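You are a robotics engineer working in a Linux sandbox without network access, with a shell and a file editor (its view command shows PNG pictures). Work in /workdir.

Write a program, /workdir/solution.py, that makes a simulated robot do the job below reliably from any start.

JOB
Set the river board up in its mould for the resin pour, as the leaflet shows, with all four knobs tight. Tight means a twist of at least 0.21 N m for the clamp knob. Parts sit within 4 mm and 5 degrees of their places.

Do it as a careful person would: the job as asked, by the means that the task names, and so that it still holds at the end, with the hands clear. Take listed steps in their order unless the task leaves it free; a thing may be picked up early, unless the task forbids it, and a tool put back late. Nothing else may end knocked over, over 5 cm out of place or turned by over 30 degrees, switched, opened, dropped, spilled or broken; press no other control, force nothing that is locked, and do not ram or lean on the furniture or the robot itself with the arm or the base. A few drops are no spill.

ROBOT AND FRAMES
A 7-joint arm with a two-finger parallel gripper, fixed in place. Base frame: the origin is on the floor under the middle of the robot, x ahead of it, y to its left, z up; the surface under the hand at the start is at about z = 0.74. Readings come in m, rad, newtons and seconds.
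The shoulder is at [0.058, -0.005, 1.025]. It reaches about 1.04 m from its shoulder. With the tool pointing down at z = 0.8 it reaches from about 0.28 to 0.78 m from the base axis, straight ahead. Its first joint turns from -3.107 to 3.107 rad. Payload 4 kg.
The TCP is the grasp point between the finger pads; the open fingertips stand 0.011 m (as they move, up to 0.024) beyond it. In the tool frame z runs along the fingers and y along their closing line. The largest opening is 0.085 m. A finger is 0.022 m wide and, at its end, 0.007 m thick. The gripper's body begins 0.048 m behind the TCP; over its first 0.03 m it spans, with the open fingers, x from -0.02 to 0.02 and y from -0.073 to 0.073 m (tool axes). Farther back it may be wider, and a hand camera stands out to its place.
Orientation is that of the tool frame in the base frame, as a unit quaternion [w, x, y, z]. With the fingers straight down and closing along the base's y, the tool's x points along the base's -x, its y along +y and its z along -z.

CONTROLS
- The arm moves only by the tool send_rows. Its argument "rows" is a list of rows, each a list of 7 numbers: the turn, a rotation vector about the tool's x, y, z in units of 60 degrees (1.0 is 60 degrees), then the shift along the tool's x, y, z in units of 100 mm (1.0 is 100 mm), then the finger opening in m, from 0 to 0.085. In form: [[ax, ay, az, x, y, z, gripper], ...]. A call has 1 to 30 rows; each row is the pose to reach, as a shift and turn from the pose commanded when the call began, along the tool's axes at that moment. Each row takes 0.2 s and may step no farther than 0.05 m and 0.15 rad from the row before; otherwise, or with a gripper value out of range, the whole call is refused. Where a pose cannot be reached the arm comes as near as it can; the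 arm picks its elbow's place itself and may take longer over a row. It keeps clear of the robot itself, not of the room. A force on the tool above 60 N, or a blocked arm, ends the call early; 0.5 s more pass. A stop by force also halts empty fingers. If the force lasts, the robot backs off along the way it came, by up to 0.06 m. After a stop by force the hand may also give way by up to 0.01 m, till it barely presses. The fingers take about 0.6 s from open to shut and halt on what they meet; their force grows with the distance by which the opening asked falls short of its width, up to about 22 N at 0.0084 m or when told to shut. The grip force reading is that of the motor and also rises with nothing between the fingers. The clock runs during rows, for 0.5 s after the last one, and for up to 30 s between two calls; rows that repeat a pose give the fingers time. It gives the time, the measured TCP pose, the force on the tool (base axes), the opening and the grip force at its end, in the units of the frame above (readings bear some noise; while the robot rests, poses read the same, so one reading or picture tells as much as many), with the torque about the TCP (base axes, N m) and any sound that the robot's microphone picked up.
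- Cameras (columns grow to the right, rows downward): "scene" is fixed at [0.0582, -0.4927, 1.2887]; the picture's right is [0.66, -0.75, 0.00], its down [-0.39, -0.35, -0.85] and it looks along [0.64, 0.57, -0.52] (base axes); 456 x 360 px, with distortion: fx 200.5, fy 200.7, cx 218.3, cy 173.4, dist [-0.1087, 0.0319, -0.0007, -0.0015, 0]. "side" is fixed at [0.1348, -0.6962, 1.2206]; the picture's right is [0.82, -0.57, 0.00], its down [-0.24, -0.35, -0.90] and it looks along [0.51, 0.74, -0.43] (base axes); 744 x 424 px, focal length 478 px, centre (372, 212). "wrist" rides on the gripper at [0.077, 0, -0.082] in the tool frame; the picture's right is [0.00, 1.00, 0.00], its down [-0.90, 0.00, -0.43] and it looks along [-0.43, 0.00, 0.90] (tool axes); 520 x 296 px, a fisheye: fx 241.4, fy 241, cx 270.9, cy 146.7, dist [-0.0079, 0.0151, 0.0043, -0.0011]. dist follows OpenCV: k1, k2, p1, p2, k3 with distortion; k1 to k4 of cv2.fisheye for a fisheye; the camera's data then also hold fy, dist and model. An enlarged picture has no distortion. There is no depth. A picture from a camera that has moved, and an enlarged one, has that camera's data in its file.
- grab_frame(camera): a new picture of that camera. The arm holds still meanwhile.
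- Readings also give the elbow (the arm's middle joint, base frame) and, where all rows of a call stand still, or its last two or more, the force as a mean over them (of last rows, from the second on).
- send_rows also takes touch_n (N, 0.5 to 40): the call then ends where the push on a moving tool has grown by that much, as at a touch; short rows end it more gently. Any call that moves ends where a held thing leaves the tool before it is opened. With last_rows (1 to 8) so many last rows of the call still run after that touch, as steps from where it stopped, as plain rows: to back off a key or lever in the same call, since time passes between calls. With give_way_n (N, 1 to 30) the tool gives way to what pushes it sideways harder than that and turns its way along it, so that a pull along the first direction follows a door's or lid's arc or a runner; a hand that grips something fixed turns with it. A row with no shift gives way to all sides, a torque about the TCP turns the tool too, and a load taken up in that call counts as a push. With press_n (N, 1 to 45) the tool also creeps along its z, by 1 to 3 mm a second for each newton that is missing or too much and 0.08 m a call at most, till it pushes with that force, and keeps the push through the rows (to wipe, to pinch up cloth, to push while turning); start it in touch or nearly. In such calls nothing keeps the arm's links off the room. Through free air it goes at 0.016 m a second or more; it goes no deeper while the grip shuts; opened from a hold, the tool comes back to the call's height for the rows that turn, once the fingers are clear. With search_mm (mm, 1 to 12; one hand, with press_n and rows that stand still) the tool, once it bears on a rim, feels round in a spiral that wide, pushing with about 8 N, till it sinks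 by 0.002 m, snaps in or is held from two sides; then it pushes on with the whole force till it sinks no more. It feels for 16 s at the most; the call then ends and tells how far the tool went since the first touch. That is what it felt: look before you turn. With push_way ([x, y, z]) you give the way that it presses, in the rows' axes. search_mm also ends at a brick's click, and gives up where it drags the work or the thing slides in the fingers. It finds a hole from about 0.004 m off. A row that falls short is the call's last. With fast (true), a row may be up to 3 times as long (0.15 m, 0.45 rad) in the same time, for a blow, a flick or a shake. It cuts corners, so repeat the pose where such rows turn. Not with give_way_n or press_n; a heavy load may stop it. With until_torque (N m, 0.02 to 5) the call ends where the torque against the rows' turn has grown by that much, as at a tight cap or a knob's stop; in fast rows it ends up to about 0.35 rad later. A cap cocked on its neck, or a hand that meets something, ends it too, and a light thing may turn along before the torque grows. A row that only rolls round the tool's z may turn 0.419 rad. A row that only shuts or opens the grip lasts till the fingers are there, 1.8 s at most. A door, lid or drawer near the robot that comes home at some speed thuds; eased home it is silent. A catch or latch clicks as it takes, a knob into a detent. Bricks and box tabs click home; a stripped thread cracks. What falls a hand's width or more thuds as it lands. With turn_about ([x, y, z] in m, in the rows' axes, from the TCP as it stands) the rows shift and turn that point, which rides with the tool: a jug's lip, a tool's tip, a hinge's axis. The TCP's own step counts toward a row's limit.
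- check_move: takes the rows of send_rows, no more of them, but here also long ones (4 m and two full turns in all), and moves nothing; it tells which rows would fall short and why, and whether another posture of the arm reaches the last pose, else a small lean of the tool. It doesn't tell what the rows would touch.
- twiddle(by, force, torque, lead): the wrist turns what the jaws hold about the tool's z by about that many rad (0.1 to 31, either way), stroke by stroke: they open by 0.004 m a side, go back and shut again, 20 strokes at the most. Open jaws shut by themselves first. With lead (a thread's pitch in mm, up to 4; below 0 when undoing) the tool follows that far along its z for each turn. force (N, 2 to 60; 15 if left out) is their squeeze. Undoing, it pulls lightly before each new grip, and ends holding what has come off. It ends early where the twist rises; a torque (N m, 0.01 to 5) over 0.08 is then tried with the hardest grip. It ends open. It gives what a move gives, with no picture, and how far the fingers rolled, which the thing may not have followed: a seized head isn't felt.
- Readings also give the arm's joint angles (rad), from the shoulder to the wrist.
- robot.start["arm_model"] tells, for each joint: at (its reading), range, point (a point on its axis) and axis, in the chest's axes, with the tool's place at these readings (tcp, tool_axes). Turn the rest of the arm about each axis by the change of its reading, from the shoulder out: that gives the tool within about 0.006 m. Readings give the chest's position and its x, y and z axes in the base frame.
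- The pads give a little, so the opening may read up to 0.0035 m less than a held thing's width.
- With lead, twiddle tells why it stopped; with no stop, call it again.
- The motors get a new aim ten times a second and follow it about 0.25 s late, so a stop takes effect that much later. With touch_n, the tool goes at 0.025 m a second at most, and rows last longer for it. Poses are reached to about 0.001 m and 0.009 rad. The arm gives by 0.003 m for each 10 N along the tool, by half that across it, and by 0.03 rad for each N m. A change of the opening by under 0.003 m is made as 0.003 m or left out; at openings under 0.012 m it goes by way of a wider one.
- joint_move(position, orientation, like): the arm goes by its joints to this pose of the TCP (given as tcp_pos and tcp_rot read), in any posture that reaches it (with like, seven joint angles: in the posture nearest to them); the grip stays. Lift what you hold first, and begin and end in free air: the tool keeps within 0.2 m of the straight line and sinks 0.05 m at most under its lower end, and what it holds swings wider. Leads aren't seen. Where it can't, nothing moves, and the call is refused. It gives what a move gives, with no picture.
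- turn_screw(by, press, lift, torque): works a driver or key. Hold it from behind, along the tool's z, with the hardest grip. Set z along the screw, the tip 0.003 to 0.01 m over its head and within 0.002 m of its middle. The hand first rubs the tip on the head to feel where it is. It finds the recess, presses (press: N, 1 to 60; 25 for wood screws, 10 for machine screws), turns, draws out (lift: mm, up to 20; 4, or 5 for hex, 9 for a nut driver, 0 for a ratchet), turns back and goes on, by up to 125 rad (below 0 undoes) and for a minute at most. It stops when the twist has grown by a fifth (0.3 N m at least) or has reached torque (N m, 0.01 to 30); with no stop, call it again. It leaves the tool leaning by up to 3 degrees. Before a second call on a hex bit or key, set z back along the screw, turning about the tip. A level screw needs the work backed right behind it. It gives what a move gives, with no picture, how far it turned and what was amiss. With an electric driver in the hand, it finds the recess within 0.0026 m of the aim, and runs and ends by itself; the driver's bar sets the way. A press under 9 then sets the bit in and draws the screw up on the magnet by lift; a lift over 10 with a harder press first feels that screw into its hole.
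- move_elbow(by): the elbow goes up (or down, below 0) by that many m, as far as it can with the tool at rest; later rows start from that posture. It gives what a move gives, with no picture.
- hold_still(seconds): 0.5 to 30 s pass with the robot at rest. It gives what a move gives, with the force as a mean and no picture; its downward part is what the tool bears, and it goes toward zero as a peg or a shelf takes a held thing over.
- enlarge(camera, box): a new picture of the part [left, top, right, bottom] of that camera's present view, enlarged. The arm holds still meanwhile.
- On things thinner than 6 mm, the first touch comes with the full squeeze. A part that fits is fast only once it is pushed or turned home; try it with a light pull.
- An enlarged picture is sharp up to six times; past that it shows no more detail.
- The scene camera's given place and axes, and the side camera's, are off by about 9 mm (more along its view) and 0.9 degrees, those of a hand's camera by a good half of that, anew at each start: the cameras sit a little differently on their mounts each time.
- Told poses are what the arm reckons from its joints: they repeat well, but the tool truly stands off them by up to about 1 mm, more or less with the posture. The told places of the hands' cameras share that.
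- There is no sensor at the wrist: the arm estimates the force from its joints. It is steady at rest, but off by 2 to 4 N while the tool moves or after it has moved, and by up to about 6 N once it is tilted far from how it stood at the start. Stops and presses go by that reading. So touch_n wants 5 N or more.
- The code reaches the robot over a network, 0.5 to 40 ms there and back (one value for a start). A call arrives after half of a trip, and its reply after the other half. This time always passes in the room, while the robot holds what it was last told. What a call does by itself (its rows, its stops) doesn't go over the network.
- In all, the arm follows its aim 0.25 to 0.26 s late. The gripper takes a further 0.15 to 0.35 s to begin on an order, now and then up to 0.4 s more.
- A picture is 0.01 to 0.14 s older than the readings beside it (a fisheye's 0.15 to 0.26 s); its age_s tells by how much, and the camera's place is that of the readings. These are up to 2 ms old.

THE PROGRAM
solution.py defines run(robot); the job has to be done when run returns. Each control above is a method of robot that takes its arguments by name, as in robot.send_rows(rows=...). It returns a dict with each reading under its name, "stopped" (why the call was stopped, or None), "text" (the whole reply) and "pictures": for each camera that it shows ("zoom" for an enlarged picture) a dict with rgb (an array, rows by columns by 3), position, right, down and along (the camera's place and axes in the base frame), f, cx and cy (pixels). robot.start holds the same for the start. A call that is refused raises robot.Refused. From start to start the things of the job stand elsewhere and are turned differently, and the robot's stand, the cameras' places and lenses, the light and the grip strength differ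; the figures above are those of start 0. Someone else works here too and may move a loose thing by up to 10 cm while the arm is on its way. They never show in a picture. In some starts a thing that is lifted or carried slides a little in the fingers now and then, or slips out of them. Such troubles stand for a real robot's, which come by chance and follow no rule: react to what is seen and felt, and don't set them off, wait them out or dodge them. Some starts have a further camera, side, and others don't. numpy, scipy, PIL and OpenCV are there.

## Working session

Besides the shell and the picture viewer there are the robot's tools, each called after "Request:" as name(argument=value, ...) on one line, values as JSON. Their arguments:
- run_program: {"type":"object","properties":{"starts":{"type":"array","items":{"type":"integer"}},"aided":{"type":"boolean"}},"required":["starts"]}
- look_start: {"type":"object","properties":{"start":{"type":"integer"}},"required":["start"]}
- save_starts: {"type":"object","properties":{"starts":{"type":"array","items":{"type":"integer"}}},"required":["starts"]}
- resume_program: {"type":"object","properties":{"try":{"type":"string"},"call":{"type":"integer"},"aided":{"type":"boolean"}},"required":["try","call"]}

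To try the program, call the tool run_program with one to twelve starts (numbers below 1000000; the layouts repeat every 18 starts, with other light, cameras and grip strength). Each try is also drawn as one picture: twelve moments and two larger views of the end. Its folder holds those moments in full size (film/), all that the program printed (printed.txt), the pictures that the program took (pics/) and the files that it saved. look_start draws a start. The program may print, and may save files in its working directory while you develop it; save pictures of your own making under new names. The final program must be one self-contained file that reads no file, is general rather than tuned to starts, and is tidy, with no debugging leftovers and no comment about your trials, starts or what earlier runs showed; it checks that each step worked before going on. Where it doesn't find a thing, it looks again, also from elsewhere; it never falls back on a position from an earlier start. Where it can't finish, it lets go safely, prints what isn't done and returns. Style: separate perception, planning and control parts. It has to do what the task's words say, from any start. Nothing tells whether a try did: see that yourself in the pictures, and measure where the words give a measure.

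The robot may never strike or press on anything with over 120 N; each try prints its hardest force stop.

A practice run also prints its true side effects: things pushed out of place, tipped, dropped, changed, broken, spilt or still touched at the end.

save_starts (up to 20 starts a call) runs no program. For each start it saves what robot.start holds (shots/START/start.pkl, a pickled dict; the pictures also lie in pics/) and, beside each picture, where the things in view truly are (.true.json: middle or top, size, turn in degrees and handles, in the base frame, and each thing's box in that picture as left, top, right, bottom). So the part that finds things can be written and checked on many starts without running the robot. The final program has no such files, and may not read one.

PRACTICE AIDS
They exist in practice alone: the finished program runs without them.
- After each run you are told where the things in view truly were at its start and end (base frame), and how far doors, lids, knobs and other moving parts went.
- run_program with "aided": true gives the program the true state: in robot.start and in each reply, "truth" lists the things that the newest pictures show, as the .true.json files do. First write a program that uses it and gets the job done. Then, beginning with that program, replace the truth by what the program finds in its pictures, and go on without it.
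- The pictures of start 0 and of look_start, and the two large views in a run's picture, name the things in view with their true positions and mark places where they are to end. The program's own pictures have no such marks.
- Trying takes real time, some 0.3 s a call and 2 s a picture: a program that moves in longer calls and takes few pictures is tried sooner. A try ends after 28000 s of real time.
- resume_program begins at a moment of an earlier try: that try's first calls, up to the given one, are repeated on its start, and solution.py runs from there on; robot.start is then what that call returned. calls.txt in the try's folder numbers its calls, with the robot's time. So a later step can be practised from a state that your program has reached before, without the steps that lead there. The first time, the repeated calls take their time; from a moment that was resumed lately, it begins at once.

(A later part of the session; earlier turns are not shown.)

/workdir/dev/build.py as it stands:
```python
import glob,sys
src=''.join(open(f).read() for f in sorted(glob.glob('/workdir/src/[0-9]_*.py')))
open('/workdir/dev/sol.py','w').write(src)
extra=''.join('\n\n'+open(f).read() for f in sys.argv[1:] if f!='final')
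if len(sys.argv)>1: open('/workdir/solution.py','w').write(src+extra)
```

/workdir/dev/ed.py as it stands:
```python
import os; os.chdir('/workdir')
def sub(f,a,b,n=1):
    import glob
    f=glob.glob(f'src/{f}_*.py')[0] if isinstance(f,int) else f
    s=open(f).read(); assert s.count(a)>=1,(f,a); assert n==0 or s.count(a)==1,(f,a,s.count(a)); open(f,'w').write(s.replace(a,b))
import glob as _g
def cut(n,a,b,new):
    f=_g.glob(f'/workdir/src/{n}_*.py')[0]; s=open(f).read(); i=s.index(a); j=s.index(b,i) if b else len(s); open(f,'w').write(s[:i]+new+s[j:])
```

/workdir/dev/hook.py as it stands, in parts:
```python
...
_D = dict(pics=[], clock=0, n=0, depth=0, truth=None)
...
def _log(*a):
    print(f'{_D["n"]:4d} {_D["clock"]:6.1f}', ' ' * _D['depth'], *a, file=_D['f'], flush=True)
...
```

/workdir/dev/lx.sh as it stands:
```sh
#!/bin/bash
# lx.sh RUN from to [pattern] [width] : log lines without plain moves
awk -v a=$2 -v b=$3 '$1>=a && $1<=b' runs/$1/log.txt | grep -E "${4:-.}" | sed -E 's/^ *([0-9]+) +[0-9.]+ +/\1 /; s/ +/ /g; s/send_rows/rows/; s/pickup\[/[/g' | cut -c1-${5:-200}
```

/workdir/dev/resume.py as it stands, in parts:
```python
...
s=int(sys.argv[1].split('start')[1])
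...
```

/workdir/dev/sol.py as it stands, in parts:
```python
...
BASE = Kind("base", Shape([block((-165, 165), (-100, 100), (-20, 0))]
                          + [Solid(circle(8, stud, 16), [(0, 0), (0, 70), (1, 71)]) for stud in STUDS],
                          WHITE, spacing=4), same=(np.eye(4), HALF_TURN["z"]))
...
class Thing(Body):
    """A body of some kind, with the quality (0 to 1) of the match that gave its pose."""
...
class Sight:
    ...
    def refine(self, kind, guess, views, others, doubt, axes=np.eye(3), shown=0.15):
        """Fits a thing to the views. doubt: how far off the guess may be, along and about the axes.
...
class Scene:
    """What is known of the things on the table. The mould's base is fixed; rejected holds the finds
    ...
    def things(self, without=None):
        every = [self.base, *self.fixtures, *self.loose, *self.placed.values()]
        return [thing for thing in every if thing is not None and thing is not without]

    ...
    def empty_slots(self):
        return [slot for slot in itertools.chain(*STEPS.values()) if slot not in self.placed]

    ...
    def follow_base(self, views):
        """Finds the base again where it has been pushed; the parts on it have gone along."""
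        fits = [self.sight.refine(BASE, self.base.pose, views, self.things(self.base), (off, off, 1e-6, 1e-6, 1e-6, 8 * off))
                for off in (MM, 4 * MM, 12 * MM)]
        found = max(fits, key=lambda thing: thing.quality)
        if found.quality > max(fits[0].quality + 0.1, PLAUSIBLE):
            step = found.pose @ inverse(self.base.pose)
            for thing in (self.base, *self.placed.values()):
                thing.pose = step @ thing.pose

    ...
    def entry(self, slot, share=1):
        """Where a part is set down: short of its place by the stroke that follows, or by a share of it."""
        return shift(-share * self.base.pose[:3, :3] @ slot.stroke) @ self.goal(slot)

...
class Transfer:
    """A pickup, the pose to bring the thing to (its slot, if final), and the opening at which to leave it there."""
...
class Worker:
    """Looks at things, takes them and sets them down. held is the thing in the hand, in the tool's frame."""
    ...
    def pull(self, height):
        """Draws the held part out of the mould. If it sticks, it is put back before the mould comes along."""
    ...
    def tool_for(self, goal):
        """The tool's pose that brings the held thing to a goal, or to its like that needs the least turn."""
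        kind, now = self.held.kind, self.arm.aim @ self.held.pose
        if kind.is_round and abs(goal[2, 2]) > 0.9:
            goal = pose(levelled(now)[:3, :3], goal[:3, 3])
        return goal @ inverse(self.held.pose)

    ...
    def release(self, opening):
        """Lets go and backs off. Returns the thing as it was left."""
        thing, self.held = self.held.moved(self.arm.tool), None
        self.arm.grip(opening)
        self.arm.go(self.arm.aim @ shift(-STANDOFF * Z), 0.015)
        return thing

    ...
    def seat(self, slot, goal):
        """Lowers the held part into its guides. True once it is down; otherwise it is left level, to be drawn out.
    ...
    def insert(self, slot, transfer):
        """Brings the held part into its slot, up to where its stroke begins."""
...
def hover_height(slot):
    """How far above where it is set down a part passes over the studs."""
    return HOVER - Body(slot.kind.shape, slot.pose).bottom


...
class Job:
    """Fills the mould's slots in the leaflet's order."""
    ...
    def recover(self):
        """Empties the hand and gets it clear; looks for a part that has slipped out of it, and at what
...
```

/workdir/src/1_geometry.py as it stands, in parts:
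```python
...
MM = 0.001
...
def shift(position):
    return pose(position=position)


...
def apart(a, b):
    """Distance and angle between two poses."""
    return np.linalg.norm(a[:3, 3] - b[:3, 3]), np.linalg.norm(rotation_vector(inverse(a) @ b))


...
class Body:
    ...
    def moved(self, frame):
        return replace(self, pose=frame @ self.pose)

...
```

```bash
cd /workdir && cat dev/hook.py && cat dev/resume.py && cat dev/fake.py && cat tmp/aud.py
```

```text
import pickle as _pk, time as _tm, traceback as _tb, builtins as _bi
import warnings; warnings.simplefilter('ignore'); np.set_printoptions(precision=3, suppress=True, linewidth=250)
_real_run = run
_D = dict(pics=[], clock=0, n=0, depth=0, truth=None)
def _v(T):
    return '(%.1f %.1f %.1f | %s)' % (*(T[:3, 3] * 1000), ' '.join('%.1f' % a for a in Rotation.from_matrix(T[:3, :3]).as_euler('ZYX', degrees=True)))
def _s(a):
    if type(a) is Body: return 'body'
    if isinstance(a, Thing): return f'{a.kind.name}{_v(a.pose)}q{a.quality:.2f}'
    if isinstance(a, np.ndarray): return _v(a) if a.shape == (4, 4) else str(a)
    if isinstance(a, Slot): return f'slot {a.kind.name}{(a.pose[:2,3]*1000).round()}'
    if isinstance(a, Kind): return a.name
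    if isinstance(a, View): return f'v{getattr(a,"n","?")}'
    if isinstance(a, Pickup): return f'pickup[{_v(a.tool)} w{a.grasp.width*1000:.1f} b{a.grasp.bite*1000:.0f} o{a.opening*1000:.1f} c{a.cost:.2f}]'
    if isinstance(a, Drag): return f'drag[{_v(a.tool)} {(a.stroke*1000).round()}]'
    if isinstance(a, Transfer): return f'transfer[{_s(a.pickup)} goal{_v(a.goal)} o{a.opening*1000:.1f} c{a.cost:.2f}]'
    if isinstance(a, (list, tuple)): return '[' + ' '.join(_s(x) for x in a[:8]) + ']'
    if isinstance(a, float): return '%.4f' % a
    return str(a)[:200]
def _log(*a):
    print(f'{_D["n"]:4d} {_D["clock"]:6.1f}', ' ' * _D['depth'], *a, file=_D['f'], flush=True)
def _wrap(cls, name, enter=False):
    f = getattr(cls, name)
    def g(self, *a, **k):
        t = _tm.process_time()
        if enter: _log('>', name, _s(a), k or '')
        _D['depth'] += 1
        try: r = f(self, *a, **k)
        except Setback as e:
            _D['depth'] -= 1; _log('!', name, e); raise
        _D['depth'] -= 1
        if (not enter or name in ('lower', 'work_in')) and not (name == 'check_slot' and _D['n'] < 30 and r.quality < 0.3): _log('<', name, '' if enter or name in ('in_hand', 'calibrate') else _s(a[0]), '->', _s(r), '%.1fs' % (_tm.process_time() - t) if _tm.process_time() - t > 1 else '')
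        return r
    setattr(cls, name, g)
class _Spy:
    def __init__(s, robot): s._r = robot; s.start = robot.start; s.Refused = robot.Refused
    def __getattr__(s, name):
        def f(**k):
            _D['n'] += 1
            r = getattr(s._r, name)(**k)
            _D['clock'] = r.get('clock', _D['clock']); _D['truth'] = r.get('truth', _D['truth'])
            if name not in ('hold_still', 'enlarge', 'check_move'):
                T = pose(Rotation.from_quat(np.roll(r['tcp_rot'], -1)).as_matrix(), r['tcp_pos'])
                _log('.', name, len(k.get('rows', [])), {a: b for a, b in k.items() if a not in ('rows', 'position', 'orientation', 'like', 'push_way')} or '', _v(T), 'w%.1f' % (r['width'] * 1000), 'F', np.round(r['contact_force'], 1), 'q', np.round(r['joint angles'], 1)[[2, 3, 5, 6]], (r['stopped'] or '').replace('the force on the tool changed by as much as was asked; the commanded pose now lies on the row\'s line, as far along as the tool got', 'TOUCH'), r['text'].replace('\n', ' | ') if name == 'twiddle' or 'search_mm' in k or 'sound' in r['text'].lower() or 'heard' in r['text'].lower() else '')
            return r
        return f
_ap = Arm.picture
def _picture(self, box):
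    p = _ap(self, box); p['n'] = _D['n']; _snap(p); return p
Arm.picture = _picture
def _snap(r):
    w = _D['job'].worker; sc = w.scene; p = dict(r)
    p['rgb'] = cv2.imencode('.png', p['rgb'][..., ::-1])[1]
    st = lambda t, tag: (tag, t.kind.name, t.pose.copy(), t.quality, float(t.shape.size[1]))
    _pk.dump(dict(start=_D.pop('start', None), n=_D['n'], pic=p, width=w.arm.width, gains=w.gains, mount=w.sight.mount, table=w.sight.table, top=w.sight.top, truth=r.get('truth'), joints=w.arm.joints,
                  things=[st(t, 'loose' if t in sc.loose else 'placed' if t in sc.placed.values() else 'fix') for t in sc.things()] + ([st(w.held, 'held')] if w.held else [])), _D['p']); _D['p'].flush()
_vi = View.__init__
def _vinit(self, picture, *a): _vi(self, picture, *a); self.n = picture.get('n')
View.__init__ = _vinit
for _c, _ns in ((Worker, 'unwind explore survey inspect look_at_mould pick drag insert set_down put_aside let_go lower push_home screw_down release pull leave_jammed straighten work_in'), (Job, 'fill recover retighten clear_away')):
    for _n in _ns.split(): _wrap(_c, _n, True)
for _c, _ns in ((Sight, 'calibrate in_hand search'), (Planner, 'transfer staging drag')):
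    for _n in _ns.split(): _wrap(_c, _n)
_mh = Worker.measure_held
def _measure_held(self, view, **k):
    before = self.held.pose; _mh(self, view, **k); d = self.held.pose @ inverse(before)
    _log('moved', *((self.held.position - before[:3, 3]) * 1000).round(1), *np.degrees(rotation_vector(d)).round(1), '%.2f' % self.held.quality)
Worker.measure_held = _measure_held
_fa = Scene.find_at
def _find_at(self, slot, views):
    r = _fa(self, slot, views)
    if not _D.get('audit') or not self.is_home(slot, r) and slot in self.placed: _log('< find_at' if not _D.get('audit') else 'audit', _s(slot), '->', _s(r))
    return r
Scene.find_at = _find_at
_au = Scene.audit
def _audit(self, views):
    before = dict(self.placed); b = self.base.pose.copy(); _D['audit'] = True
    try: _au(self, views)
    finally: _D['audit'] = False
    if set(before) != set(self.placed) or apart(b, self.base.pose)[0] > 1e-4: _log('AUDIT lost', _s([s for s in before if s not in self.placed]), 'won', _s([s for s in self.placed if s not in before]), 'base', _s(self.base))
Scene.audit = _audit
_mg = Scene.measure_guides
def _measure_guides(self, slot, views, held=()):
    r = _mg(self, slot, views, held)
    if len(views) == 1: _log('guides', r.round(2))
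    return r
Scene.measure_guides = _measure_guides
_rv = Scene.review
def _review(self, views, wanted=None):
    before = list(self.loose); t = _tm.process_time(); _rv(self, views, wanted)
    _log('review', _s(views), _s(wanted), 'gone', _s([b for b in before if b not in self.loose]), '%.1fs' % (_tm.process_time() - t))
Scene.review = _review
def run(robot):
    _D['f'] = open('log.txt', 'w'); _D['p'] = open('log.pkl', 'wb'); t0 = _tm.time()
    _D['start'] = {k: robot.start[k] for k in ('arm_model', 'chest axes', 'chest position')}
    _ji = Job.__init__
    def ji(self, r): _D['job'] = self; _ji(self, r)
    Job.__init__ = ji
    try: _real_run(_Spy(robot))
    except Exception: _log(_tb.format_exc()); print(_tb.format_exc()[-700:])
    print('placed', len(_D['job'].scene.placed), 'clock %.0f real %.0f cpu %.0f' % (_D['clock'], _tm.time() - t0, _tm.process_time()))
# resume.py RUN call [extra.py]: writes solution.py that resumes with the scene as logged at the picture at/after that call
from util import *
import base64
R=recs(sys.argv[1]); n=int(sys.argv[2]); ns=sorted(R)
d=R[min(x for x in ns if x>=n)].d
s=int(sys.argv[1].split('start')[1])
if R[ns[0]].d.get('start'): st=R[ns[0]].d['start']
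else: st=pickle.load(open(f'shots/{s}/start.pkl','rb'))
state=dict(mount=d['mount'].tolist(),table=float(d['table']),top=d['top'].tolist(),gains=d['gains'].tolist(),n=n,
  things=[(a,b,P.tolist(),float(q),w) for a,b,P,q,w in d['things']],
  start=json.loads(json.dumps({k:st[k] for k in ('arm_model','chest axes','chest position')},default=lambda x:x.tolist())))
code='''
_STATE=%r
def _restore(job):
    w=job.worker; sc=job.scene; S=_STATE; _D['n']=S['n']
    sc.sight.mount=np.array(S['mount']); sc.sight.table=S['table']; sc.sight.top=np.float32(S['top']); w.gains=np.array(S['gains'])
    w.arm.opening=w.arm.width
    kinds={k.name:k for k in (BASE,LEAFLET,*KIT)}; slots=list(itertools.chain(*STEPS.values()))
    for tag,name,P,q,wd in S['things']:
        P=np.array(P); k=kinds.get(name) or min(TRAYS,key=lambda k:abs(k.shape.size[1]-wd)); t=Thing(k.shape,P,k,q)
        if k is BASE: sc.base=t
        elif tag=='fix': sc.fixtures.append(t)
        elif tag=='loose': sc.loose.append(t)
        elif tag=='held': w.held=t; w.arm.opening=0
        else: sc.placed[min((x for x in slots if x.kind is k),key=lambda x:np.linalg.norm((sc.base.pose@x.pose)[:3,3]-P[:3,3]))]=t
Job.begin=_restore
_run2=run
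def run(robot):
    for k,v in _STATE['start'].items(): robot.start.setdefault(k,v)
    robot.start.update(_STATE['start'])
    _run2(robot)
''' % state
open('dev/_res.py','w').write(code)
os.system('python dev/build.py dev/hook.py dev/_res.py '+' '.join(sys.argv[3:]))
from util import *
class Fake:
    class Refused(Exception): pass
    def __init__(s,R,n):
        s.R=R; s.n=n; d=R[n]; s.T=d.view().tool; s.w=0.05; s.start=dict(R[min(R)].d['start']); s.K=Kinematics(s.start); s.start.update(s.reply())
    def reply(s,stopped=None):
        return dict(tcp_pos=s.T[:3,3],tcp_rot=np.roll(Rotation.from_matrix(s.T[:3,:3]).as_quat(),1),width=s.w,contact_force=[0,0,0],stopped=stopped,**{'joint angles':s.K.solve(s.T)[0]})
    def send_rows(s,rows,**k):
        r=np.array(rows); assert 1<=len(r)<=30 and 0<=r[:,6].min() and r[:,6].max()<=0.085
        d=np.diff(np.vstack([np.zeros(7),r]),axis=0); assert np.linalg.norm(d[:,3:6],axis=1).max()<0.5
        s.T=s.T@spin(r[-1,:3]*60*DEG,r[-1,3:6]/10); s.w=max(r[-1,6],0.02); print('rows',len(r),k,v6(s.T),s.w); return s.reply()
    def hold_still(s,seconds): return s.reply()
    def twiddle(s,**k): print('twiddle',k); return s.reply('torque asked')
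    def enlarge(s,**k):
        p=dict(s.R[s.n].d['pic']); p['rgb']=cv2.imdecode(p['rgb'],1)[...,::-1]; return dict(pictures=dict(zoom=p))
def job_at(run,n):
    R=recs(run); n=min(R,key=lambda x:abs(x-n)); F=Fake(R,n); J=Job(F); sc=R[n].scene(); J.scene.__dict__.update(sc.__dict__); J.worker.sight=sc.sight; J.worker.gains=R[n].d['gains']; return J,F
# full audit on all checking views: false alarms, base fit
import sys; sys.path.insert(0,'dev')
from util import *
import re
for run in sys.argv[1:]:
    R=recs(run); out=[]; bq=[]; bd=[]; low=collections.defaultdict(list); cnt=0
    for line in open(glob.glob(f'runs/{run}*')[0]+'/log.txt'):
        m=re.match(r'\s*(\d+).*< find_at slot (.*?)\[\s*(\S+)\s+(\S+)\s*\] ->.*q(\S+)',line)
        if not m: continue
        n=int(m[1]); ns=[k for k in sorted(R) if k<=n][-2:]; nxt=[k for k in sorted(R) if k>n]
        if not nxt or m[2]=='knob': continue
        sc=R[nxt[0]].scene(); V=[R[k].view() for k in ns]
        b=sc.sight.refine(BASE,sc.base.pose,V,sc.things(sc.base),(4*MM,4*MM,1e-6,1e-6,1e-6,0.03)); bq.append(b.quality); bd.append(apart(b.pose,sc.base.pose)[0]*1000)
        for slot,part in list(sc.placed.items()):
            best=sc.sight.best_outline(V,part,sc.things(part))
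            if best.share>0.5:
                cnt+=1
                if best.score()<GOOD:
                    f=sc.find_at(slot,V); low[slot.kind.name].append(f.quality)
                    if not sc.is_home(slot,f): out.append(f'{n}:{slot.kind.name} sh{best.share:.2f} s{best.score():.2f} q{f.quality:.2f} {(inverse(sc.base.pose@slot.pose)@sc.in_slot(slot,f))[:3,3].round(4)*1000}')
    print(run[-7:],cnt,'base q min %.2f dmax %.1f'%(min(bq),max(bd)),{k:(len(v),round(min(v),2)) for k,v in low.items()},*out,flush=True)
```

```bash
cd /workdir && cat > tmp/e5.py <<'EOF'
import sys; sys.path.insert(0,'dev')
from ed import *
sub(4,'''        fits = [self.sight.refine(BASE, self.base.pose, views, self.things(self.base), (off, off, 1e-6, 1e-6, 1e-6, 8 * off))
                for off in (MM, 4 * MM, 12 * MM)]
''','''        doubts = [(off, off, 1e-6, 1e-6, 1e-6, 8 * off) for off in (MM, 4 * MM, 12 * MM)]
        fits = [self.sight.refine(BASE, self.base.pose, views, self.things(self.base), doubt) for doubt in doubts]
''')
EOF
python tmp/e5.py && python dev/build.py && awk 'length>120{print FILENAME": "FNR}' src/*.py; bash dev/lx.sh 033_start3014 74 112 . 230; ls runs | tail -15
```

```text
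74 . rows 9 {'touch_n': 8} (548.9 558.1 789.4 | 178.3 15.1 -178.8) w40.4 F [-1.4 0.8 0.8] q [-0.3 0.6 1.2 2. ] 
75 . rows 1 (548.8 558.0 789.6 | 178.3 15.1 -178.8) w18.0 F [-0.8 0.4 1. ] q [-0.3 0.6 1.2 2. ] 
76 . rows 5 (549.0 558.1 840.7 | 178.3 15.1 -178.8) w18.0 F [ 0.6 1.1 -2.1] q [-0.3 0.5 1.3 2. ] 
76 > insert [slot long wall[ 0. -79.] transfer[[(-5.0 0.0 18.6 | 180.0 15.0 180.0) w18.0 b26 o40.0 c1.34] goal(501.3 180.0 779.9 | -90.1 -0.0 0.0) o28.0 c1.35]] 
77 . rows 20 (551.6 230.5 913.7 | 101.6 13.8 -179.6) w18.0 F [-1. 0.8 -1.1] q [-0.1 1.3 1.3 1.1] 
78 . rows 3 (530.8 184.2 895.4 | 90.0 14.8 -179.8) w18.0 F [-0.8 0.7 -2.4] q [0. 1.4 1.2 1. ] 
80 < in_hand -> long wall(2.5 0.0 24.7 | 180.0 -14.8 -180.0)q0.85 
80 moved 1.9 0.0 4.1 -0.0 -0.2 -0.0 0.85
81 . rows 1 (502.6 183.7 888.0 | 90.1 14.8 179.8) w18.0 F [-0.8 -0.3 -2.2] q [0. 1.5 1.1 0.9] 
81 > lower [(502.3 184.2 804.6 | 89.8 14.8 -180.0) 0.0710] 
82 . rows 2 (502.7 183.8 878.9 | 90.1 14.9 -179.9) w18.0 F [-0.7 0.5 -1.1] q [0. 1.5 1.1 0.9] 
83 . rows 20 {'touch_n': 10} (502.3 185.0 868.1 | 89.9 14.5 179.8) w18.0 F [-2.2 2.6 -2.8] q [-0. 1.5 1.1 0.9] stopped in row 7: TOUCH 
83 < lower -> 0.0635 
84 . rows 2 {'press_n': 10, 'search_mm': 3} (501.2 185.6 855.3 | 90.3 15.8 179.5) w18.0 F [-0.5 0.8 2.6] q [0. 1.6 1.1 0.9] stopped in row 2: it sank and bears again, or is held from two sides; the commanded pose is now the measur
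86 < in_hand -> long wall(2.1 0.1 24.2 | -179.8 -12.4 -180.0)q0.92 
86 moved -0.3 0.1 -0.5 0.0 -2.5 0.2 0.92
87 . rows 3 (499.3 184.2 878.1 | 91.1 16.1 -179.0) w18.4 F [ 1.1 1.1 -20.4] q [-0. 1.5 1.1 0.9] 
88 . rows 1 (529.0 186.0 903.8 | 90.3 12.2 -179.6) w21.1 F [ -7.9 3.9 -14.2] q [-0. 1.4 1.2 1. ] 
89 . rows 2 {'touch_n': 15} (528.5 183.2 925.6 | 90.5 12.3 -178.2) w22.3 F [-8.9 -0.7 -9.2] q [-0. 1.4 1.3 1. ] stopped in row 2: TOUCH 
90 . rows 1 (536.4 182.4 895.8 | 89.5 12.6 179.5) w19.2 F [ -0.9 -1.6 -16.5] q [-0. 1.4 1.2 1. ] 
90 > unwind [] 
91 . rows 6 {'touch_n': 15} (538.3 183.0 983.0 | 88.9 12.1 177.0) w0.0 F [-1.1 0.6 1. ] q [-0. 1.3 1.3 1. ] stopped in row 3: the held thing left the tool; the commanded pose is now the measured one 
92 . joint_move 0 (477.2 159.4 1119.9 | 21.3 0.0 180.0) w0.0 F [ 0.3 1.5 -1.5] q [0. 1.2 1.6 0. ] 
93 . rows 16 (532.5 183.5 898.7 | 90.2 12.4 179.9) w0.0 F [-0.3 1.3 -0.4] q [-0.2 1.4 1.2 0.9] 
93 ! insert the long wall slipped out of the fingers
93 ! fill the long wall slipped out of the fingers
93 > recover [] 
94 . rows 2 {'touch_n': 15} (532.7 183.6 949.7 | 90.0 12.3 179.9) w0.0 F [-0.9 0.2 -0.9] q [-0.2 1.3 1.3 0.9] 
95 . rows 1 (532.1 183.3 949.3 | 90.0 12.3 180.0) w85.2 F [-0.7 -0.3 -0.6] q [-0.2 1.3 1.3 0.9] 
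96 . rows 12 (460.0 206.0 994.7 | 21.3 -11.8 180.0) w85.2 F [-0.1 0.7 -0.7] q [-0. 1.8 0.9 -0.1] 
99 . rows 3 (496.3 112.2 994.9 | 21.3 -11.9 -179.9) w85.2 F [-1. 2.8 0.9] q [0. 1.8 0.9 0.2] 
101 < search long wall -> [long wall(616.3 184.9 783.5 | 86.7 -0.0 9.2)q0.73] 2.7s
101 > look_at_mould [] 
102 . rows 3 (513.4 198.6 984.4 | 19.6 -11.9 -180.0) w85.2 F [-1.5 1.8 0.1] q [ 0. 1.6 0.9 -0.1] 
105 . rows 2 (539.7 122.3 984.5 | 19.6 -11.9 -179.8) w85.2 F [-1.1 2.4 0.2] q [0. 1.6 0.9 0.1] 
107 > fill [slot long wall[ 0. -79.]] 
107 > inspect [long wall(616.3 184.9 783.5 | 86.7 -0.0 9.2)q0.73 0] 
108 . rows 2 (548.1 203.7 1001.9 | 18.5 -11.7 179.9) w85.2 F [ 0. 1.8 -0.1] q [ 0. 1.5 1. -0.1] 
111 . rows 2 (574.0 128.1 1001.4 | 18.5 -11.8 -179.7) w85.2 F [ 0.1 3.3 -0.3] q [0. 1.5 1. 0.1] 
028_start1016
028_start48
028_start63
033_start1012
033_start1998
033_start2088
033_start3009
033_start3014
033_start3017
033_start3019
033_start3020
033_start3022
033_start3038
033_start3039
033_start3053
```

```bash
cd /workdir && bash dev/lx.sh 033_start3022 268 297 . 230; cat dev/util.py
```

```text
268 . rows 2 (425.2 88.5 806.5 | -80.5 -5.3 -179.3) w37.1 F [1.1 1.6 0.3] q [ 0.3 2.1 0.5 -1.5] 
269 . rows 7 {'touch_n': 8} (425.7 85.7 778.1 | -80.6 -5.2 -179.4) w37.1 F [ 0.9 1.6 -1.3] q [ 0.3 2.1 0.4 -1.5] 
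270 . rows 1 (425.6 85.8 778.1 | -80.5 -5.3 -179.3) w15.2 F [ 1. 2. -1.1] q [ 0.3 2.1 0.4 -1.5] 
271 . rows 5 (426.1 85.9 838.3 | -80.5 -5.1 -179.1) w15.2 F [ 0. 0.8 -0.7] q [ 0.4 2.1 0.6 -1.5] 
271 > insert [slot key[-48. -3.] transfer[[(-0.0 0.0 19.3 | 180.0 0.0 180.0) w15.1 b20 o37.1 c0.39] goal(577.2 276.4 775.0 | 179.9 0.0 -0.0) o25.1 c0.39]] 
272 . rows 13 (577.4 247.0 887.9 | -0.1 -0.2 -180.0) w15.2 F [ 0.8 1.6 -1. ] q [-0. 1.3 1.1 -0.5] 
274 < in_hand -> key(-1.0 -0.9 20.5 | -179.6 1.4 180.0)q0.76 1.1s
274 moved -1.5 -0.9 2.0 0.0 -1.1 0.4 0.76
275 . rows 1 (578.4 276.3 878.3 | 0.3 -1.4 -179.9) w15.2 F [ 1.2 0.3 -1.5] q [-0. 1.2 1.1 -0.5] 
275 > lower [(578.0 275.6 795.6 | 0.4 -1.4 180.0) 0.0200] 
276 . rows 4 (578.7 276.2 819.1 | 0.3 -1.4 -179.9) w15.2 F [ 0.4 0.2 -1.1] q [-0. 1.3 1. -0.5] 
277 . rows 12 {'touch_n': 10} (578.6 276.6 809.6 | 0.2 -1.5 -179.9) w15.2 F [-0.7 1.7 -1.7] q [-0. 1.3 0.9 -0.5] stopped in row 7: TOUCH 
277 < lower -> 0.0140 
278 . rows 2 {'press_n': 10, 'search_mm': 3} (580.3 278.2 801.9 | -0.2 -5.0 179.8) w15.7 F [-2.5 3.7 5. ] q [ 0. 1.4 0.8 -0.5] clock: 490.0 | tcp_pos: [0.5803, 0.2782, 0.8019] | tcp_rot: [0.002, 0.999, -0.002, 0.044] | contact_for
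280 < in_hand -> key(-0.8 -0.8 16.4 | -179.0 -9.2 179.8)q0.67 1.1s
280 moved 0.2 0.1 -4.1 0.0 10.5 0.6 0.67
281 . rows 7 (582.0 274.8 874.6 | 0.4 -5.0 179.8) w15.7 F [-0.6 1.1 -2.4] q [ 0. 1.3 1. -0.5] 
282 . rows 3 (581.4 246.3 885.8 | 0.9 9.5 179.8) w15.7 F [ 1.1 0.2 -2.7] q [-0. 1. 1.4 -0.4] 
284 < in_hand -> key(-1.1 -0.6 16.5 | -179.0 -9.4 179.7)q0.75 
284 moved -0.3 0.2 0.1 0.1 0.2 -0.1 0.75
285 . rows 1 (581.8 276.2 874.2 | 1.0 9.4 179.7) w15.7 F [ 0.8 0.1 -2.1] q [-0. 1. 1.4 -0.4] 
285 > lower [(581.0 276.2 791.2 | 1.2 9.4 179.9) 0.0200] 
286 . rows 4 (578.3 278.3 823.3 | 0.8 9.9 179.0) w16.0 F [-6.6 0.7 13.8] q [-0. 1. 1.3 -0.4] 
287 . rows 12 {'touch_n': 10} (584.5 278.4 793.5 | 1.4 8.6 -179.8) w18.9 F [0.6 0.6 0.1] q [-0. 1. 1.2 -0.4] stopped in row 12: TOUCH 
287 < lower -> 0.0023 
287 > release [0.0251] 
288 . rows 1 (584.6 278.5 792.6 | 1.4 8.6 -179.8) w25.6 F [0.5 0.9 0.4] q [-0. 1. 1.2 -0.4] 
289 . rows 4 (591.5 278.4 842.3 | 1.4 8.6 -179.8) w25.6 F [ 0.7 1.1 -1.1] q [-0. 1. 1.3 -0.4] 
289 > look_at_mould [0] 
290 . rows 5 (509.8 241.7 983.1 | 24.4 -12.1 -179.8) w25.6 F [ 0.5 1.1 -0.7] q [-0.1 1.6 0.9 -0.1] 
293 . rows 2 (542.5 169.0 984.0 | 24.4 -12.1 -179.8) w25.6 F [-0.5 0.9 -2.2] q [-0.1 1.6 0.9 0.1] 
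295 < find_at slot key[-48. -3.] -> key(579.7 280.3 774.9 | 0.3 0.2 -0.1)q0.28 
295 > look_at_mould [60] 
296 . rows 7 (498.3 211.2 979.2 | 70.2 -8.7 171.5) w25.6 F [-0.2 1. -0.6] q [-0.3 1.7 0.9 0.6] 
import os,sys,pickle,json,time,glob
os.system('python /workdir/dev/build.py')
sys.path.insert(0,'/workdir/dev')
from sol import *
np.set_printoptions(precision=3,suppress=True,linewidth=200)
def draw(view,outlines,k=2,crop=None):
    im=cv2.resize(view.image[...,::-1].clip(0,255).astype(np.uint8),None,fx=k,fy=k,interpolation=cv2.INTER_CUBIC)
    for o in outlines:
        if not len(o.pixels): continue
        hits=(o.weights*np.exp(-0.5*(o.offsets/o.slack[:,None])**2)).max(1)
        for p,h in zip(o.pixels,hits):
            cv2.circle(im,tuple(((p+0.5)*k*16-8).astype(int)),14,(0,255,0) if h>0.4 else (255,0,255),-1,cv2.LINE_AA,4)
    return im
def grid(ims,cols,out='tmp/m.png',size=None):
    if size: ims=[cv2.resize(i,None,fx=size/max(i.shape[:2]),fy=size/max(i.shape[:2]),interpolation=cv2.INTER_AREA) for i in ims]
    h=max(i.shape[0] for i in ims); w=max(i.shape[1] for i in ims)
    m=np.zeros((h*((len(ims)+cols-1)//cols),w*cols,3),np.uint8)
    for n,i in enumerate(ims): m[n//cols*h:n//cols*h+i.shape[0],n%cols*w:n%cols*w+i.shape[1]]=i
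    cv2.imwrite(out,m)
def truth(s):
    d={}
    for f in glob.glob(f'/workdir/shots/{s%18}/pics/*.true.json'):
        for t in json.load(open(f))['things']: d[tuple(t['centre'])]=t
    return list(d.values())
def vec(T): return np.r_[T[:3,3],rotation_vector(T)]*1000
def load010(s):
    res=pickle.load(open('/workdir/tmp/mounts.pkl','rb'))
    res[6]=(TOLD_MOUNT@spin(np.array([7.4,3.3,-7.0])*1e-3,np.array([4.8,0.3,-10.7])*1e-3),spin(-90*DEG*Z,(0.48,0.08,0.76)))
    log=pickle.load(open(f'/workdir/runs/010_start{s}/log.pkl','rb'))
    return res[s][0],res[s][1],log
def loadpic(f):
    c=json.load(open(f[:-4]+'.json')); c['rgb']=cv2.imread(f)[...,::-1].copy()
    return c

def views010(log,tag='s'):
    g=white_balance([l['pic'] for l in log if l['tag']=='s'])
    return [View(l['pic'],l['width'],g) for l in log if l['tag']==tag]

KINDS={k.name:k for k in (BASE,LEAFLET,*KIT)}
class Rec:
    "one logged picture, with the scene as it was known just before it"
    def __init__(s,d):
        s.d=d; s.n=d['n']; s.truth=d['truth']
    def view(s,gains=None):
        p=dict(s.d['pic']); p['rgb']=cv2.imdecode(p['rgb'],1)[...,::-1]
        if 'tool' not in p: p['tool']=frame_of([p[n] for n in ("right","down","along")],p["position"])@inverse(TOLD_MOUNT)
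        g=s.d['gains'] if gains is None else gains
        v=View(p,s.d['width'],np.ones(3) if g is None else g); v.n=s.n; return v
    def scene(s):
        sc=Scene(); sc.sight.mount=s.d['mount']; sc.sight.table=s.d['table']; sc.sight.top=s.d['top']; sc.held=None
        slots=list(itertools.chain(*STEPS.values()))
        for tag,name,P,q,w in s.d['things']:
            k=KINDS.get(name) or min(TRAYS,key=lambda k:abs(k.shape.size[1]-w)); t=Thing(k.shape,P.copy(),k,q)
            if k is BASE: sc.base=t
            elif tag=='fix': sc.fixtures.append(t)
            elif tag=='loose': sc.loose.append(t)
            elif tag=='held': sc.held=t
            else: sc.placed[min((x for x in slots if x.kind is k),key=lambda x:np.linalg.norm((sc.base.pose@x.pose)[:3,3]-P[:3,3]))]=t
        return sc
def recs(run):
    f=open(glob.glob(f'/workdir/runs/{run}*')[0]+'/log.pkl','rb'); out={}
    while True:
        try: d=pickle.load(f)
        except Exception: return out
        out[d['n']]=Rec(d)
def show(sc,v,things=None,k=1.5,label=''):
    allt=sc.things()+([Thing(sc.held.shape,v.tool@sc.held.pose,sc.held.kind)] if sc.held else [])
    O=[sc.sight.outline(v,t,allt) for t in (allt if things is None else things)]
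    im=draw(v,O,k); cv2.putText(im,f'{v.n} {label}',(5,20),0,0.7,(0,0,255),2); return im
def v6(T): return '(%.1f %.1f %.1f | %s)' % (*(T[:3, 3] * 1000), ' '.join('%.1f' % a for a in Rotation.from_matrix(T[:3, :3]).as_euler('ZYX', degrees=True)))
def hover(R,n,k=1.5):
    "redo the hover measurement on picture n"
    v=R[n].view(); sc=R[n].scene(); sc.held=sc.sight.in_hand(sc.held,v); return sc,v
```

```bash
cd /workdir && cat > tmp/x_seat.py <<'EOF'
_as0 = Job.assemble
def _assemble(self):
    w = self.worker; sc = self.scene; slot = sc.empty_slots()[0]; n0 = len(sc.placed)
    now = w.held.moved(w.arm.aim)
    goal = min((sc.entry(slot) @ t for t in slot.kind.same), key=lambda g: apart(g, now.pose)[1])
    lo = Worker.lower
    def once(s, *a):
        Worker.lower = lo
        return 0.06
    Worker.lower = once
    try:
        above = shift(hover_height(slot) * Z) @ w.tool_for(goal)
        if w.seat(slot, goal): _log('SEATED')
        else:
            w.pull(above[2, 3] - w.arm.aim[2, 3]); _log('PULLED')
            w.insert(slot, Transfer(None, goal, w.arm.width + 0.01, 0, True) if 0 else type('T', (), dict(goal=goal))())
        part = w.release(w.arm.width + 0.01)
        self.bring = lambda s: (self.__dict__.pop('bring'), part)[1]
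    except Setback as e:
        _log('SETBACK', e); self.recover()
    es = Scene.empty_slots
    Scene.empty_slots = lambda s: es(s) if len(s.placed) <= n0 else []
    au = Scene.audit
    _as0(self)
    return False
Job.assemble = _assemble
EOF
sed -n 80,86p runs/033_start3014/calls.txt | cut -c1-200; python dev/resume.py 033_start3014 83 tmp/x_seat.py && python -c "import solution"
```

```text
80 171.3 s enlarge
81 172.9 s send_rows
82 173.8 s send_rows
83 175.8 s send_rows
84 179.0 s send_rows
85 180.2 s hold_still
86 180.2 s enlarge
```

Request:
resume_program(try="033_start3014", call=83)

```text
start 3014: the program ran to its end; ended at 205 s after 16 calls; force stops 0; side effects: none; picture: runs/034_start3014/film.png
truly, at the start (base frame, m): mould base middle [0.58, 0.18, 0.785], turned -90.0 degrees; long mould wall middle [0.554, 0.607, 0.768], turned -2.0 degrees; short mould wall middle [0.63, -0.138, 0.768], turned -90.0 degrees; hold-down bar middle [0.61, -0.028, 0.756], turned -90.0 degrees; long mould wall middle [0.553, 0.558, 0.768], turned -2.0 degrees; short mould wall middle [0.63, -0.193, 0.768], turned -90.0 degrees; hold-down bar middle [0.61, -0.083, 0.756], turned -90.0 degrees; dark wood slab middle [0.551, 0.497, 0.758], turned -2.0 degrees; pale wood slab middle [0.548, 0.402, 0.758], turned -2.0 degrees; bow-tie key middle [0.398, 0.054, 0.755], turned -67.0 degrees; bow-tie key middle [0.439, -0.083, 0.763], turned -90.0 degrees; bow-tie key middle [0.468, -0.172, 0.763], turned 179.0 degrees; pressure pad middle [0.683, -0.245, 0.758], turned -65.0 degrees; pressure pad middle [0.477, -0.301, 0.752], turned 2.0 degrees; pressure pad middle [0.618, -0.245, 0.758], turned -9.0 degrees; pressure pad middle [0.521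, -0.299, 0.752], turned 180.0 degrees
truly, at the end (base frame, m): mould base middle [0.58, 0.18, 0.785], turned -90.0 degrees; long mould wall middle [0.659, 0.18, 0.78], turned 90.0 degrees; short mould wall middle [0.63, -0.138, 0.768], turned -90.0 degrees; hold-down bar middle [0.61, -0.028, 0.756], turned -90.0 degrees; long mould wall middle [0.501, 0.181, 0.78], turned -90.0 degrees; short mould wall middle [0.63, -0.193, 0.768], turned -90.0 degrees; hold-down bar middle [0.61, -0.083, 0.756], turned -90.0 degrees; dark wood slab middle [0.551, 0.497, 0.758], turned -2.0 degrees; pale wood slab middle [0.548, 0.402, 0.758], turned -2.0 degrees; bow-tie key middle [0.398, 0.054, 0.755], turned -67.0 degrees; bow-tie key middle [0.439, -0.083, 0.763], turned -90.0 degrees; bow-tie key middle [0.468, -0.172, 0.763], turned 179.0 degrees; pressure pad middle [0.683, -0.245, 0.758], turned -65.0 degrees; pressure pad middle [0.477, -0.301, 0.752], turned 2.0 degrees; pressure pad middle [0.618, -0.245, 0.758], turned -9.0 degrees; pressure pad middle [0.521, -0.299, 0.752], turned 180.0 degrees
Not done: placing 2 of the short walls; placing 2 of the slabs; placing 3 of the keys; placing 4 of the pads; placing 2 of the bars; placing 4 of the knobs; tightening all four knobs.
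placed 2 clock 205 real 44 cpu 4
```

```bash
cd /workdir && bash dev/lx.sh 034_start3014 0 200 . 330
```

```text
83 > work_in [(502.3 180.3 780.0 | -90.1 -0.0 0.0) 10] 
84 . rows 2 {'press_n': 10, 'search_mm': 3} (501.3 185.8 855.2 | 90.2 16.5 179.5) w18.0 F [-1. 0.1 2.4] q [0. 1.5 1.1 0.9] stopped in row 2: it sank and bears again, or is held from two sides; the commanded pose is now the measured one clock: 179.0 | tcp_pos: [0.5013, 0.1858, 0.8552] | tcp_rot: [0.105, 0.698, 0.701, -0.098] | co
86 < in_hand -> long wall(2.2 0.1 24.2 | -179.9 -13.1 -180.0)q0.91 1.0s
86 moved -0.2 0.0 -0.6 -0.0 -1.7 0.1 0.91
86 < work_in -> 0.0603 1.1s
86 > straighten [] {'at_top': False}
87 . rows 2 {'touch_n': 12} (501.5 184.5 855.8 | 90.3 13.6 179.8) w18.0 F [ 0.2 3.6 -1.5] q [-0. 1.6 1. 0.9] 
87 > work_in [(502.3 180.3 780.0 | -90.1 -0.0 0.0) 15] 
88 . rows 2 {'press_n': 15, 'search_mm': 3} (501.4 181.7 805.4 | 90.3 6.8 -180.0) w18.0 F [-1.4 -0.6 1.2] q [-0.1 1.7 0.8 1. ] stopped in row 2: it sank and bears again, or is held from two sides; the commanded pose is now the measured one clock: 189.4 | tcp_pos: [0.5014, 0.1817, 0.8054] | tcp_rot: [0.042, 0.704, 0.708, -0.042] 
90 < in_hand -> long wall(1.6 0.1 23.8 | -179.8 -7.0 -180.0)q0.74 1.3s
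90 moved -0.7 0.0 -0.4 -0.0 -6.1 0.1 0.74
90 < work_in -> 0.0025 1.4s
90 SEATED
90 > release [0.0280] 
91 . rows 1 (501.5 181.7 805.3 | 90.3 6.6 -180.0) w28.3 F [-1. 1.5 0.6] q [-0.1 1.7 0.8 1. ] 
92 . rows 4 (501.6 187.7 855.4 | 90.3 6.6 179.9) w28.3 F [-1. 0.7 -1.2] q [-0.1 1.6 0.9 1. ] 
92 > fill [slot long wall[ 0. -79.]] 
92 > look_at_mould [0] 
93 . rows 11 (513.6 198.8 984.0 | 19.5 -12.0 -180.0) w28.3 F [ 0. 0.4 -0.8] q [ 0.2 1.7 0.9 -0. ] 
96 . rows 3 (540.0 123.0 985.0 | 19.6 -12.0 -179.9) w28.3 F [-1. 1.1 -0.6] q [0.2 1.7 0.9 0.2] 
98 < find_at slot long wall[ 0. -79.] -> long wall(501.4 180.9 780.8 | -89.9 0.0 0.0)q0.76
99 . rows 2 {'touch_n': 15} (539.5 123.0 1064.1 | 19.6 -12.0 -180.0) w28.3 F [-0.3 2.3 -1. ] q [0.2 1.5 1.2 0.2] 
```

```bash
cd /workdir && python dev/resume.py 033_start3022 277 tmp/x_seat.py && python -c "import solution"
```

```text
(no output)
```

Request:
resume_program(try="033_start3022", call=277)

```text
start 3022: the program ran to its end; ended at 519 s after 21 calls; force stops 0; side effects: none; picture: runs/035_start3022/film.png
truly, at the start (base frame, m): mould base middle [0.58, 0.23, 0.785], turned -90.0 degrees; long mould wall middle [0.573, 0.694, 0.766], turned -16.0 degrees; short mould wall middle [0.829, -0.102, 0.76], turned -17.0 degrees; hold-down bar middle [0.61, 0.022, 0.756], turned -90.0 degrees; long mould wall middle [0.55, 0.613, 0.768], turned 0.0 degrees; short mould wall middle [0.63, -0.143, 0.768], turned -90.0 degrees; hold-down bar middle [0.61, -0.033, 0.756], turned -90.0 degrees; dark wood slab middle [0.55, 0.552, 0.758], turned 0.0 degrees; pale wood slab middle [0.55, 0.457, 0.758], turned 0.0 degrees; bow-tie key middle [0.426, 0.084, 0.759], turned -171.0 degrees; bow-tie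 key middle [0.439, -0.033, 0.763], turned -90.0 degrees; bow-tie key middle [0.478, -0.078, 0.763], turned 99.0 degrees; pressure pad middle [0.724, -0.196, 0.754], turned 153.0 degrees; pressure pad middle [0.635, -0.202, 0.758], turned -90.0 degrees; pressure pad middle [0.58, -0.202, 0.758], turned -90.0 degrees; pressure pad middle [0.534, -0.193, 0.758], turned 82.0 degrees
truly, at the end (base frame, m): mould base middle [0.58, 0.23, 0.785], turned -90.0 degrees; long mould wall middle [0.66, 0.231, 0.78], turned 90.0 degrees; short mould wall middle [0.58, 0.099, 0.78], turned 90.0 degrees; hold-down bar middle [0.61, 0.022, 0.756], turned -90.0 degrees; long mould wall middle [0.501, 0.231, 0.78], turned -90.0 degrees; short mould wall middle [0.581, 0.362, 0.78], turned -90.0 degrees; hold-down bar middle [0.61, -0.033, 0.756], turned -90.0 degrees; dark wood slab middle [0.539, 0.23, 0.77], turned -90.0 degrees; pale wood slab middle [0.623, 0.23, 0.77], turned -90.0 degrees; bow-tie key middle [0.578, 0.278, 0.775], turned -90.0 degrees; bow-tie key middle [0.584, 0.23, 0.775], turned -90.0 degrees; bow-tie key middle [0.478, -0.078, 0.763], turned 99.0 degrees; pressure pad middle [0.724, -0.196, 0.754], turned 153.0 degrees; pressure pad middle [0.635, -0.202, 0.758], turned -90.0 degrees; pressure pad middle [0.58, -0.202, 0.758], turned -90.0 degrees; pressure pad middle [0.534, -0.193, 0.758], turned 82.0 degrees
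Not done: placing 1 of the keys; placing 4 of the pads; placing 2 of the bars; placing 4 of the knobs; tightening all four knobs.
placed 8 clock 519 real 110 cpu 4
```

```bash
cd /workdir && bash dev/lx.sh 035_start3022 0 400 . 260
```

```text
277 > work_in [(577.5 276.5 775.0 | 180.0 0.0 -0.0) 10] 
278 . rows 2 {'press_n': 10, 'search_mm': 3} (579.7 278.5 801.6 | -1.7 -2.6 -180.0) w15.7 F [-4.5 1.6 7.1] q [ 0. 1.3 0.9 -0.5] clock: 490.0 | tcp_pos: [0.5797, 0.2785, 0.8016] | tcp_rot: [0.0, 1.0, -0.015, 0.023] | contact_force: [-4.5, 1.6, 7.1] | mean force
279 . joint_move 0 (579.7 278.5 801.7 | -1.6 -2.6 179.9) w15.7 F [ 0.3 1.4 -1.1] q [ 0. 1.3 0.9 -0.5] 
281 < in_hand -> key(-0.7 -0.8 13.8 | -179.2 -7.4 179.7)q0.66 
281 moved 0.3 0.1 -6.7 0.2 8.8 0.3 0.66
281 < work_in -> 0.0202 
281 > straighten [] {'at_top': True}
282 . rows 5 {'touch_n': 12} (584.2 278.2 808.9 | -1.6 7.2 179.7) w15.7 F [-1. 1.1 -0.3] q [-0. 1.1 1.2 -0.5] 
282 > pull [0.0698] 
283 . rows 18 {'touch_n': 7} (585.3 278.5 878.8 | -1.5 7.5 179.9) w15.7 F [ 0.8 0.7 -1.7] q [-0. 1. 1.4 -0.5] 
283 PULLED
283 > insert [slot key[-48. -3.] <<run_path>.T object at 0x7ff4e5ffecf0>] 
284 . rows 1 (579.8 246.1 883.5 | 0.8 7.5 179.8) w15.7 F [ 0.5 1.9 -0.5] q [-0. 1.1 1.3 -0.4] 
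286 < in_hand -> key(-0.5 -0.6 15.6 | -179.2 -12.3 179.4)q0.68 
286 moved 0.2 0.2 1.8 0.2 4.9 -0.0 0.68
286 guides [0.57 0.73 0.71]
287 . rows 1 (582.4 277.9 872.9 | -0.3 12.5 179.7) w15.7 F [ 0.8 0. -1.2] q [-0. 0.9 1.5 -0.4] 
287 > lower [(582.3 277.6 790.2 | -0.2 12.3 179.6) 0.0200] 
288 . rows 4 (582.2 277.0 814.1 | -0.3 12.4 179.7) w15.7 F [-0.2 1. -0.7] q [-0. 0.9 1.4 -0.4] 
289 . rows 12 {'touch_n': 10} (582.3 277.7 791.8 | -0.3 11.9 179.7) w15.7 F [1.4 1.9 1.1] q [-0. 1. 1.3 -0.4] stopped in row 12: TOUCH 
289 < lower -> 0.0016 
289 > release [0.0257] 
290 . rows 1 (582.4 277.7 791.9 | -0.3 11.9 179.7) w25.6 F [1.6 1.8 0.1] q [-0. 1. 1.3 -0.4] 
291 . rows 4 (592.9 277.4 841.2 | -0.3 12.5 179.6) w25.6 F [ 0.7 0.7 -0.7] q [-0. 0.8 1.5 -0.4] 
291 > fill [slot key[-48. -3.]] 
291 > look_at_mould [0] 
292 . rows 6 (509.9 242.2 984.9 | 24.4 -12.1 -179.9) w25.6 F [ 0.2 1.1 -1.3] q [-0.1 1.6 0.9 -0.1] 
295 . rows 3 (543.2 169.0 984.5 | 24.4 -11.9 -179.8) w25.6 F [ 0.3 1.3 -0.6] q [-0.1 1.6 1. 0.1] 
297 < find_at slot key[-48. -3.] -> key(578.7 277.8 774.1 | 0.8 0.0 0.8)q0.66
298 . rows 2 {'touch_n': 15} (543.1 169.2 1065.6 | 24.4 -12.0 -179.8) w25.6 F [ 0.3 0.6 -2.2] q [-0.1 1.4 1.2 0.1] 
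```

```bash
cd /workdir && cat > tmp/x_fill.py <<'EOF'
_as0 = Job.assemble
def _assemble(self):
    w = self.worker; sc = self.scene; slot = sc.empty_slots()[0]; n0 = len(sc.placed)
    part = Thing(slot.kind.shape, sc.goal(slot), slot.kind, 0.7)
    self.bring = lambda s: (self.__dict__.pop('bring'), part)[1]
    es = Scene.empty_slots
    Scene.empty_slots = lambda s: es(s) if len(s.placed) <= n0 and _D['n'] < 620 else []
    st = Scene.strays
    _as0(self)
    return False
Job.assemble = _assemble
EOF
python dev/resume.py 033_start3022 289 tmp/x_fill.py && python -c "import solution"
```

```text
(no output)
```

Request:
resume_program(try="033_start3022", call=289)

```text
start 3022: the program ran to its end; ended at 795 s after 191 calls; force stops 0; side effects: none; picture: runs/036_start3022/film.png
truly, at the start (base frame, m): mould base middle [0.58, 0.23, 0.785], turned -90.0 degrees; long mould wall middle [0.573, 0.694, 0.766], turned -16.0 degrees; short mould wall middle [0.829, -0.102, 0.76], turned -17.0 degrees; hold-down bar middle [0.61, 0.022, 0.756], turned -90.0 degrees; long mould wall middle [0.55, 0.613, 0.768], turned 0.0 degrees; short mould wall middle [0.63, -0.143, 0.768], turned -90.0 degrees; hold-down bar middle [0.61, -0.033, 0.756], turned -90.0 degrees; dark wood slab middle [0.55, 0.552, 0.758], turned 0.0 degrees; pale wood slab middle [0.55, 0.457, 0.758], turned 0.0 degrees; bow-tie key middle [0.426, 0.084, 0.759], turned -171.0 degrees; bow-tie key middle [0.439, -0.033, 0.763], turned -90.0 degrees; bow-tie key middle [0.478, -0.078, 0.763], turned 99.0 degrees; pressure pad middle [0.724, -0.196, 0.754], turned 153.0 degrees; pressure pad middle [0.635, -0.202, 0.758], turned -90.0 degrees; pressure pad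 middle [0.58, -0.202, 0.758], turned -90.0 degrees; pressure pad middle [0.534, -0.193, 0.758], turned 82.0 degrees
truly, at the end (base frame, m): mould base middle [0.58, 0.23, 0.785], turned -90.0 degrees; long mould wall middle [0.66, 0.23, 0.78], turned 90.0 degrees; short mould wall middle [0.58, 0.098, 0.78], turned 90.0 degrees; hold-down bar middle [0.61, 0.022, 0.756], turned -90.0 degrees; long mould wall middle [0.501, 0.23, 0.78], turned -90.0 degrees; short mould wall middle [0.58, 0.361, 0.78], turned -90.0 degrees; hold-down bar middle [0.61, -0.033, 0.756], turned -90.0 degrees; dark wood slab middle [0.537, 0.229, 0.77], turned -90.0 degrees; pale wood slab middle [0.623, 0.229, 0.77], turned -90.0 degrees; bow-tie key middle [0.587, 0.543, 0.763], turned -150.0 degrees; bow-tie key middle [0.584, 0.229, 0.775], turned -90.0 degrees; bow-tie key middle [0.578, 0.277, 0.775], turned 91.0 degrees; pressure pad middle [0.724, -0.196, 0.754], turned 153.0 degrees; pressure pad middle [0.635, -0.202, 0.758], turned -90.0 degrees; pressure pad middle [0.58, -0.202, 0.758], turned -90.0 degrees; pressure pad middle [0.534, -0.193, 0.758], turned 82.0 degrees
Setback: the key doesn't sit fast in its place.
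Not done: placing 1 of the keys; placing 4 of the pads; placing 2 of the bars; placing 4 of the knobs; tightening all four knobs.
placed 8 clock 795 real 506 cpu 93
```

```bash
cd /workdir; bash dev/lx.sh 036_start3022 0 900 '^ *[0-9]+ +[<>!A-Za-z]' 200 | grep -v 'look_at_mould\|release\|moved\|guides' | head -120
```

```text
(no output)
```

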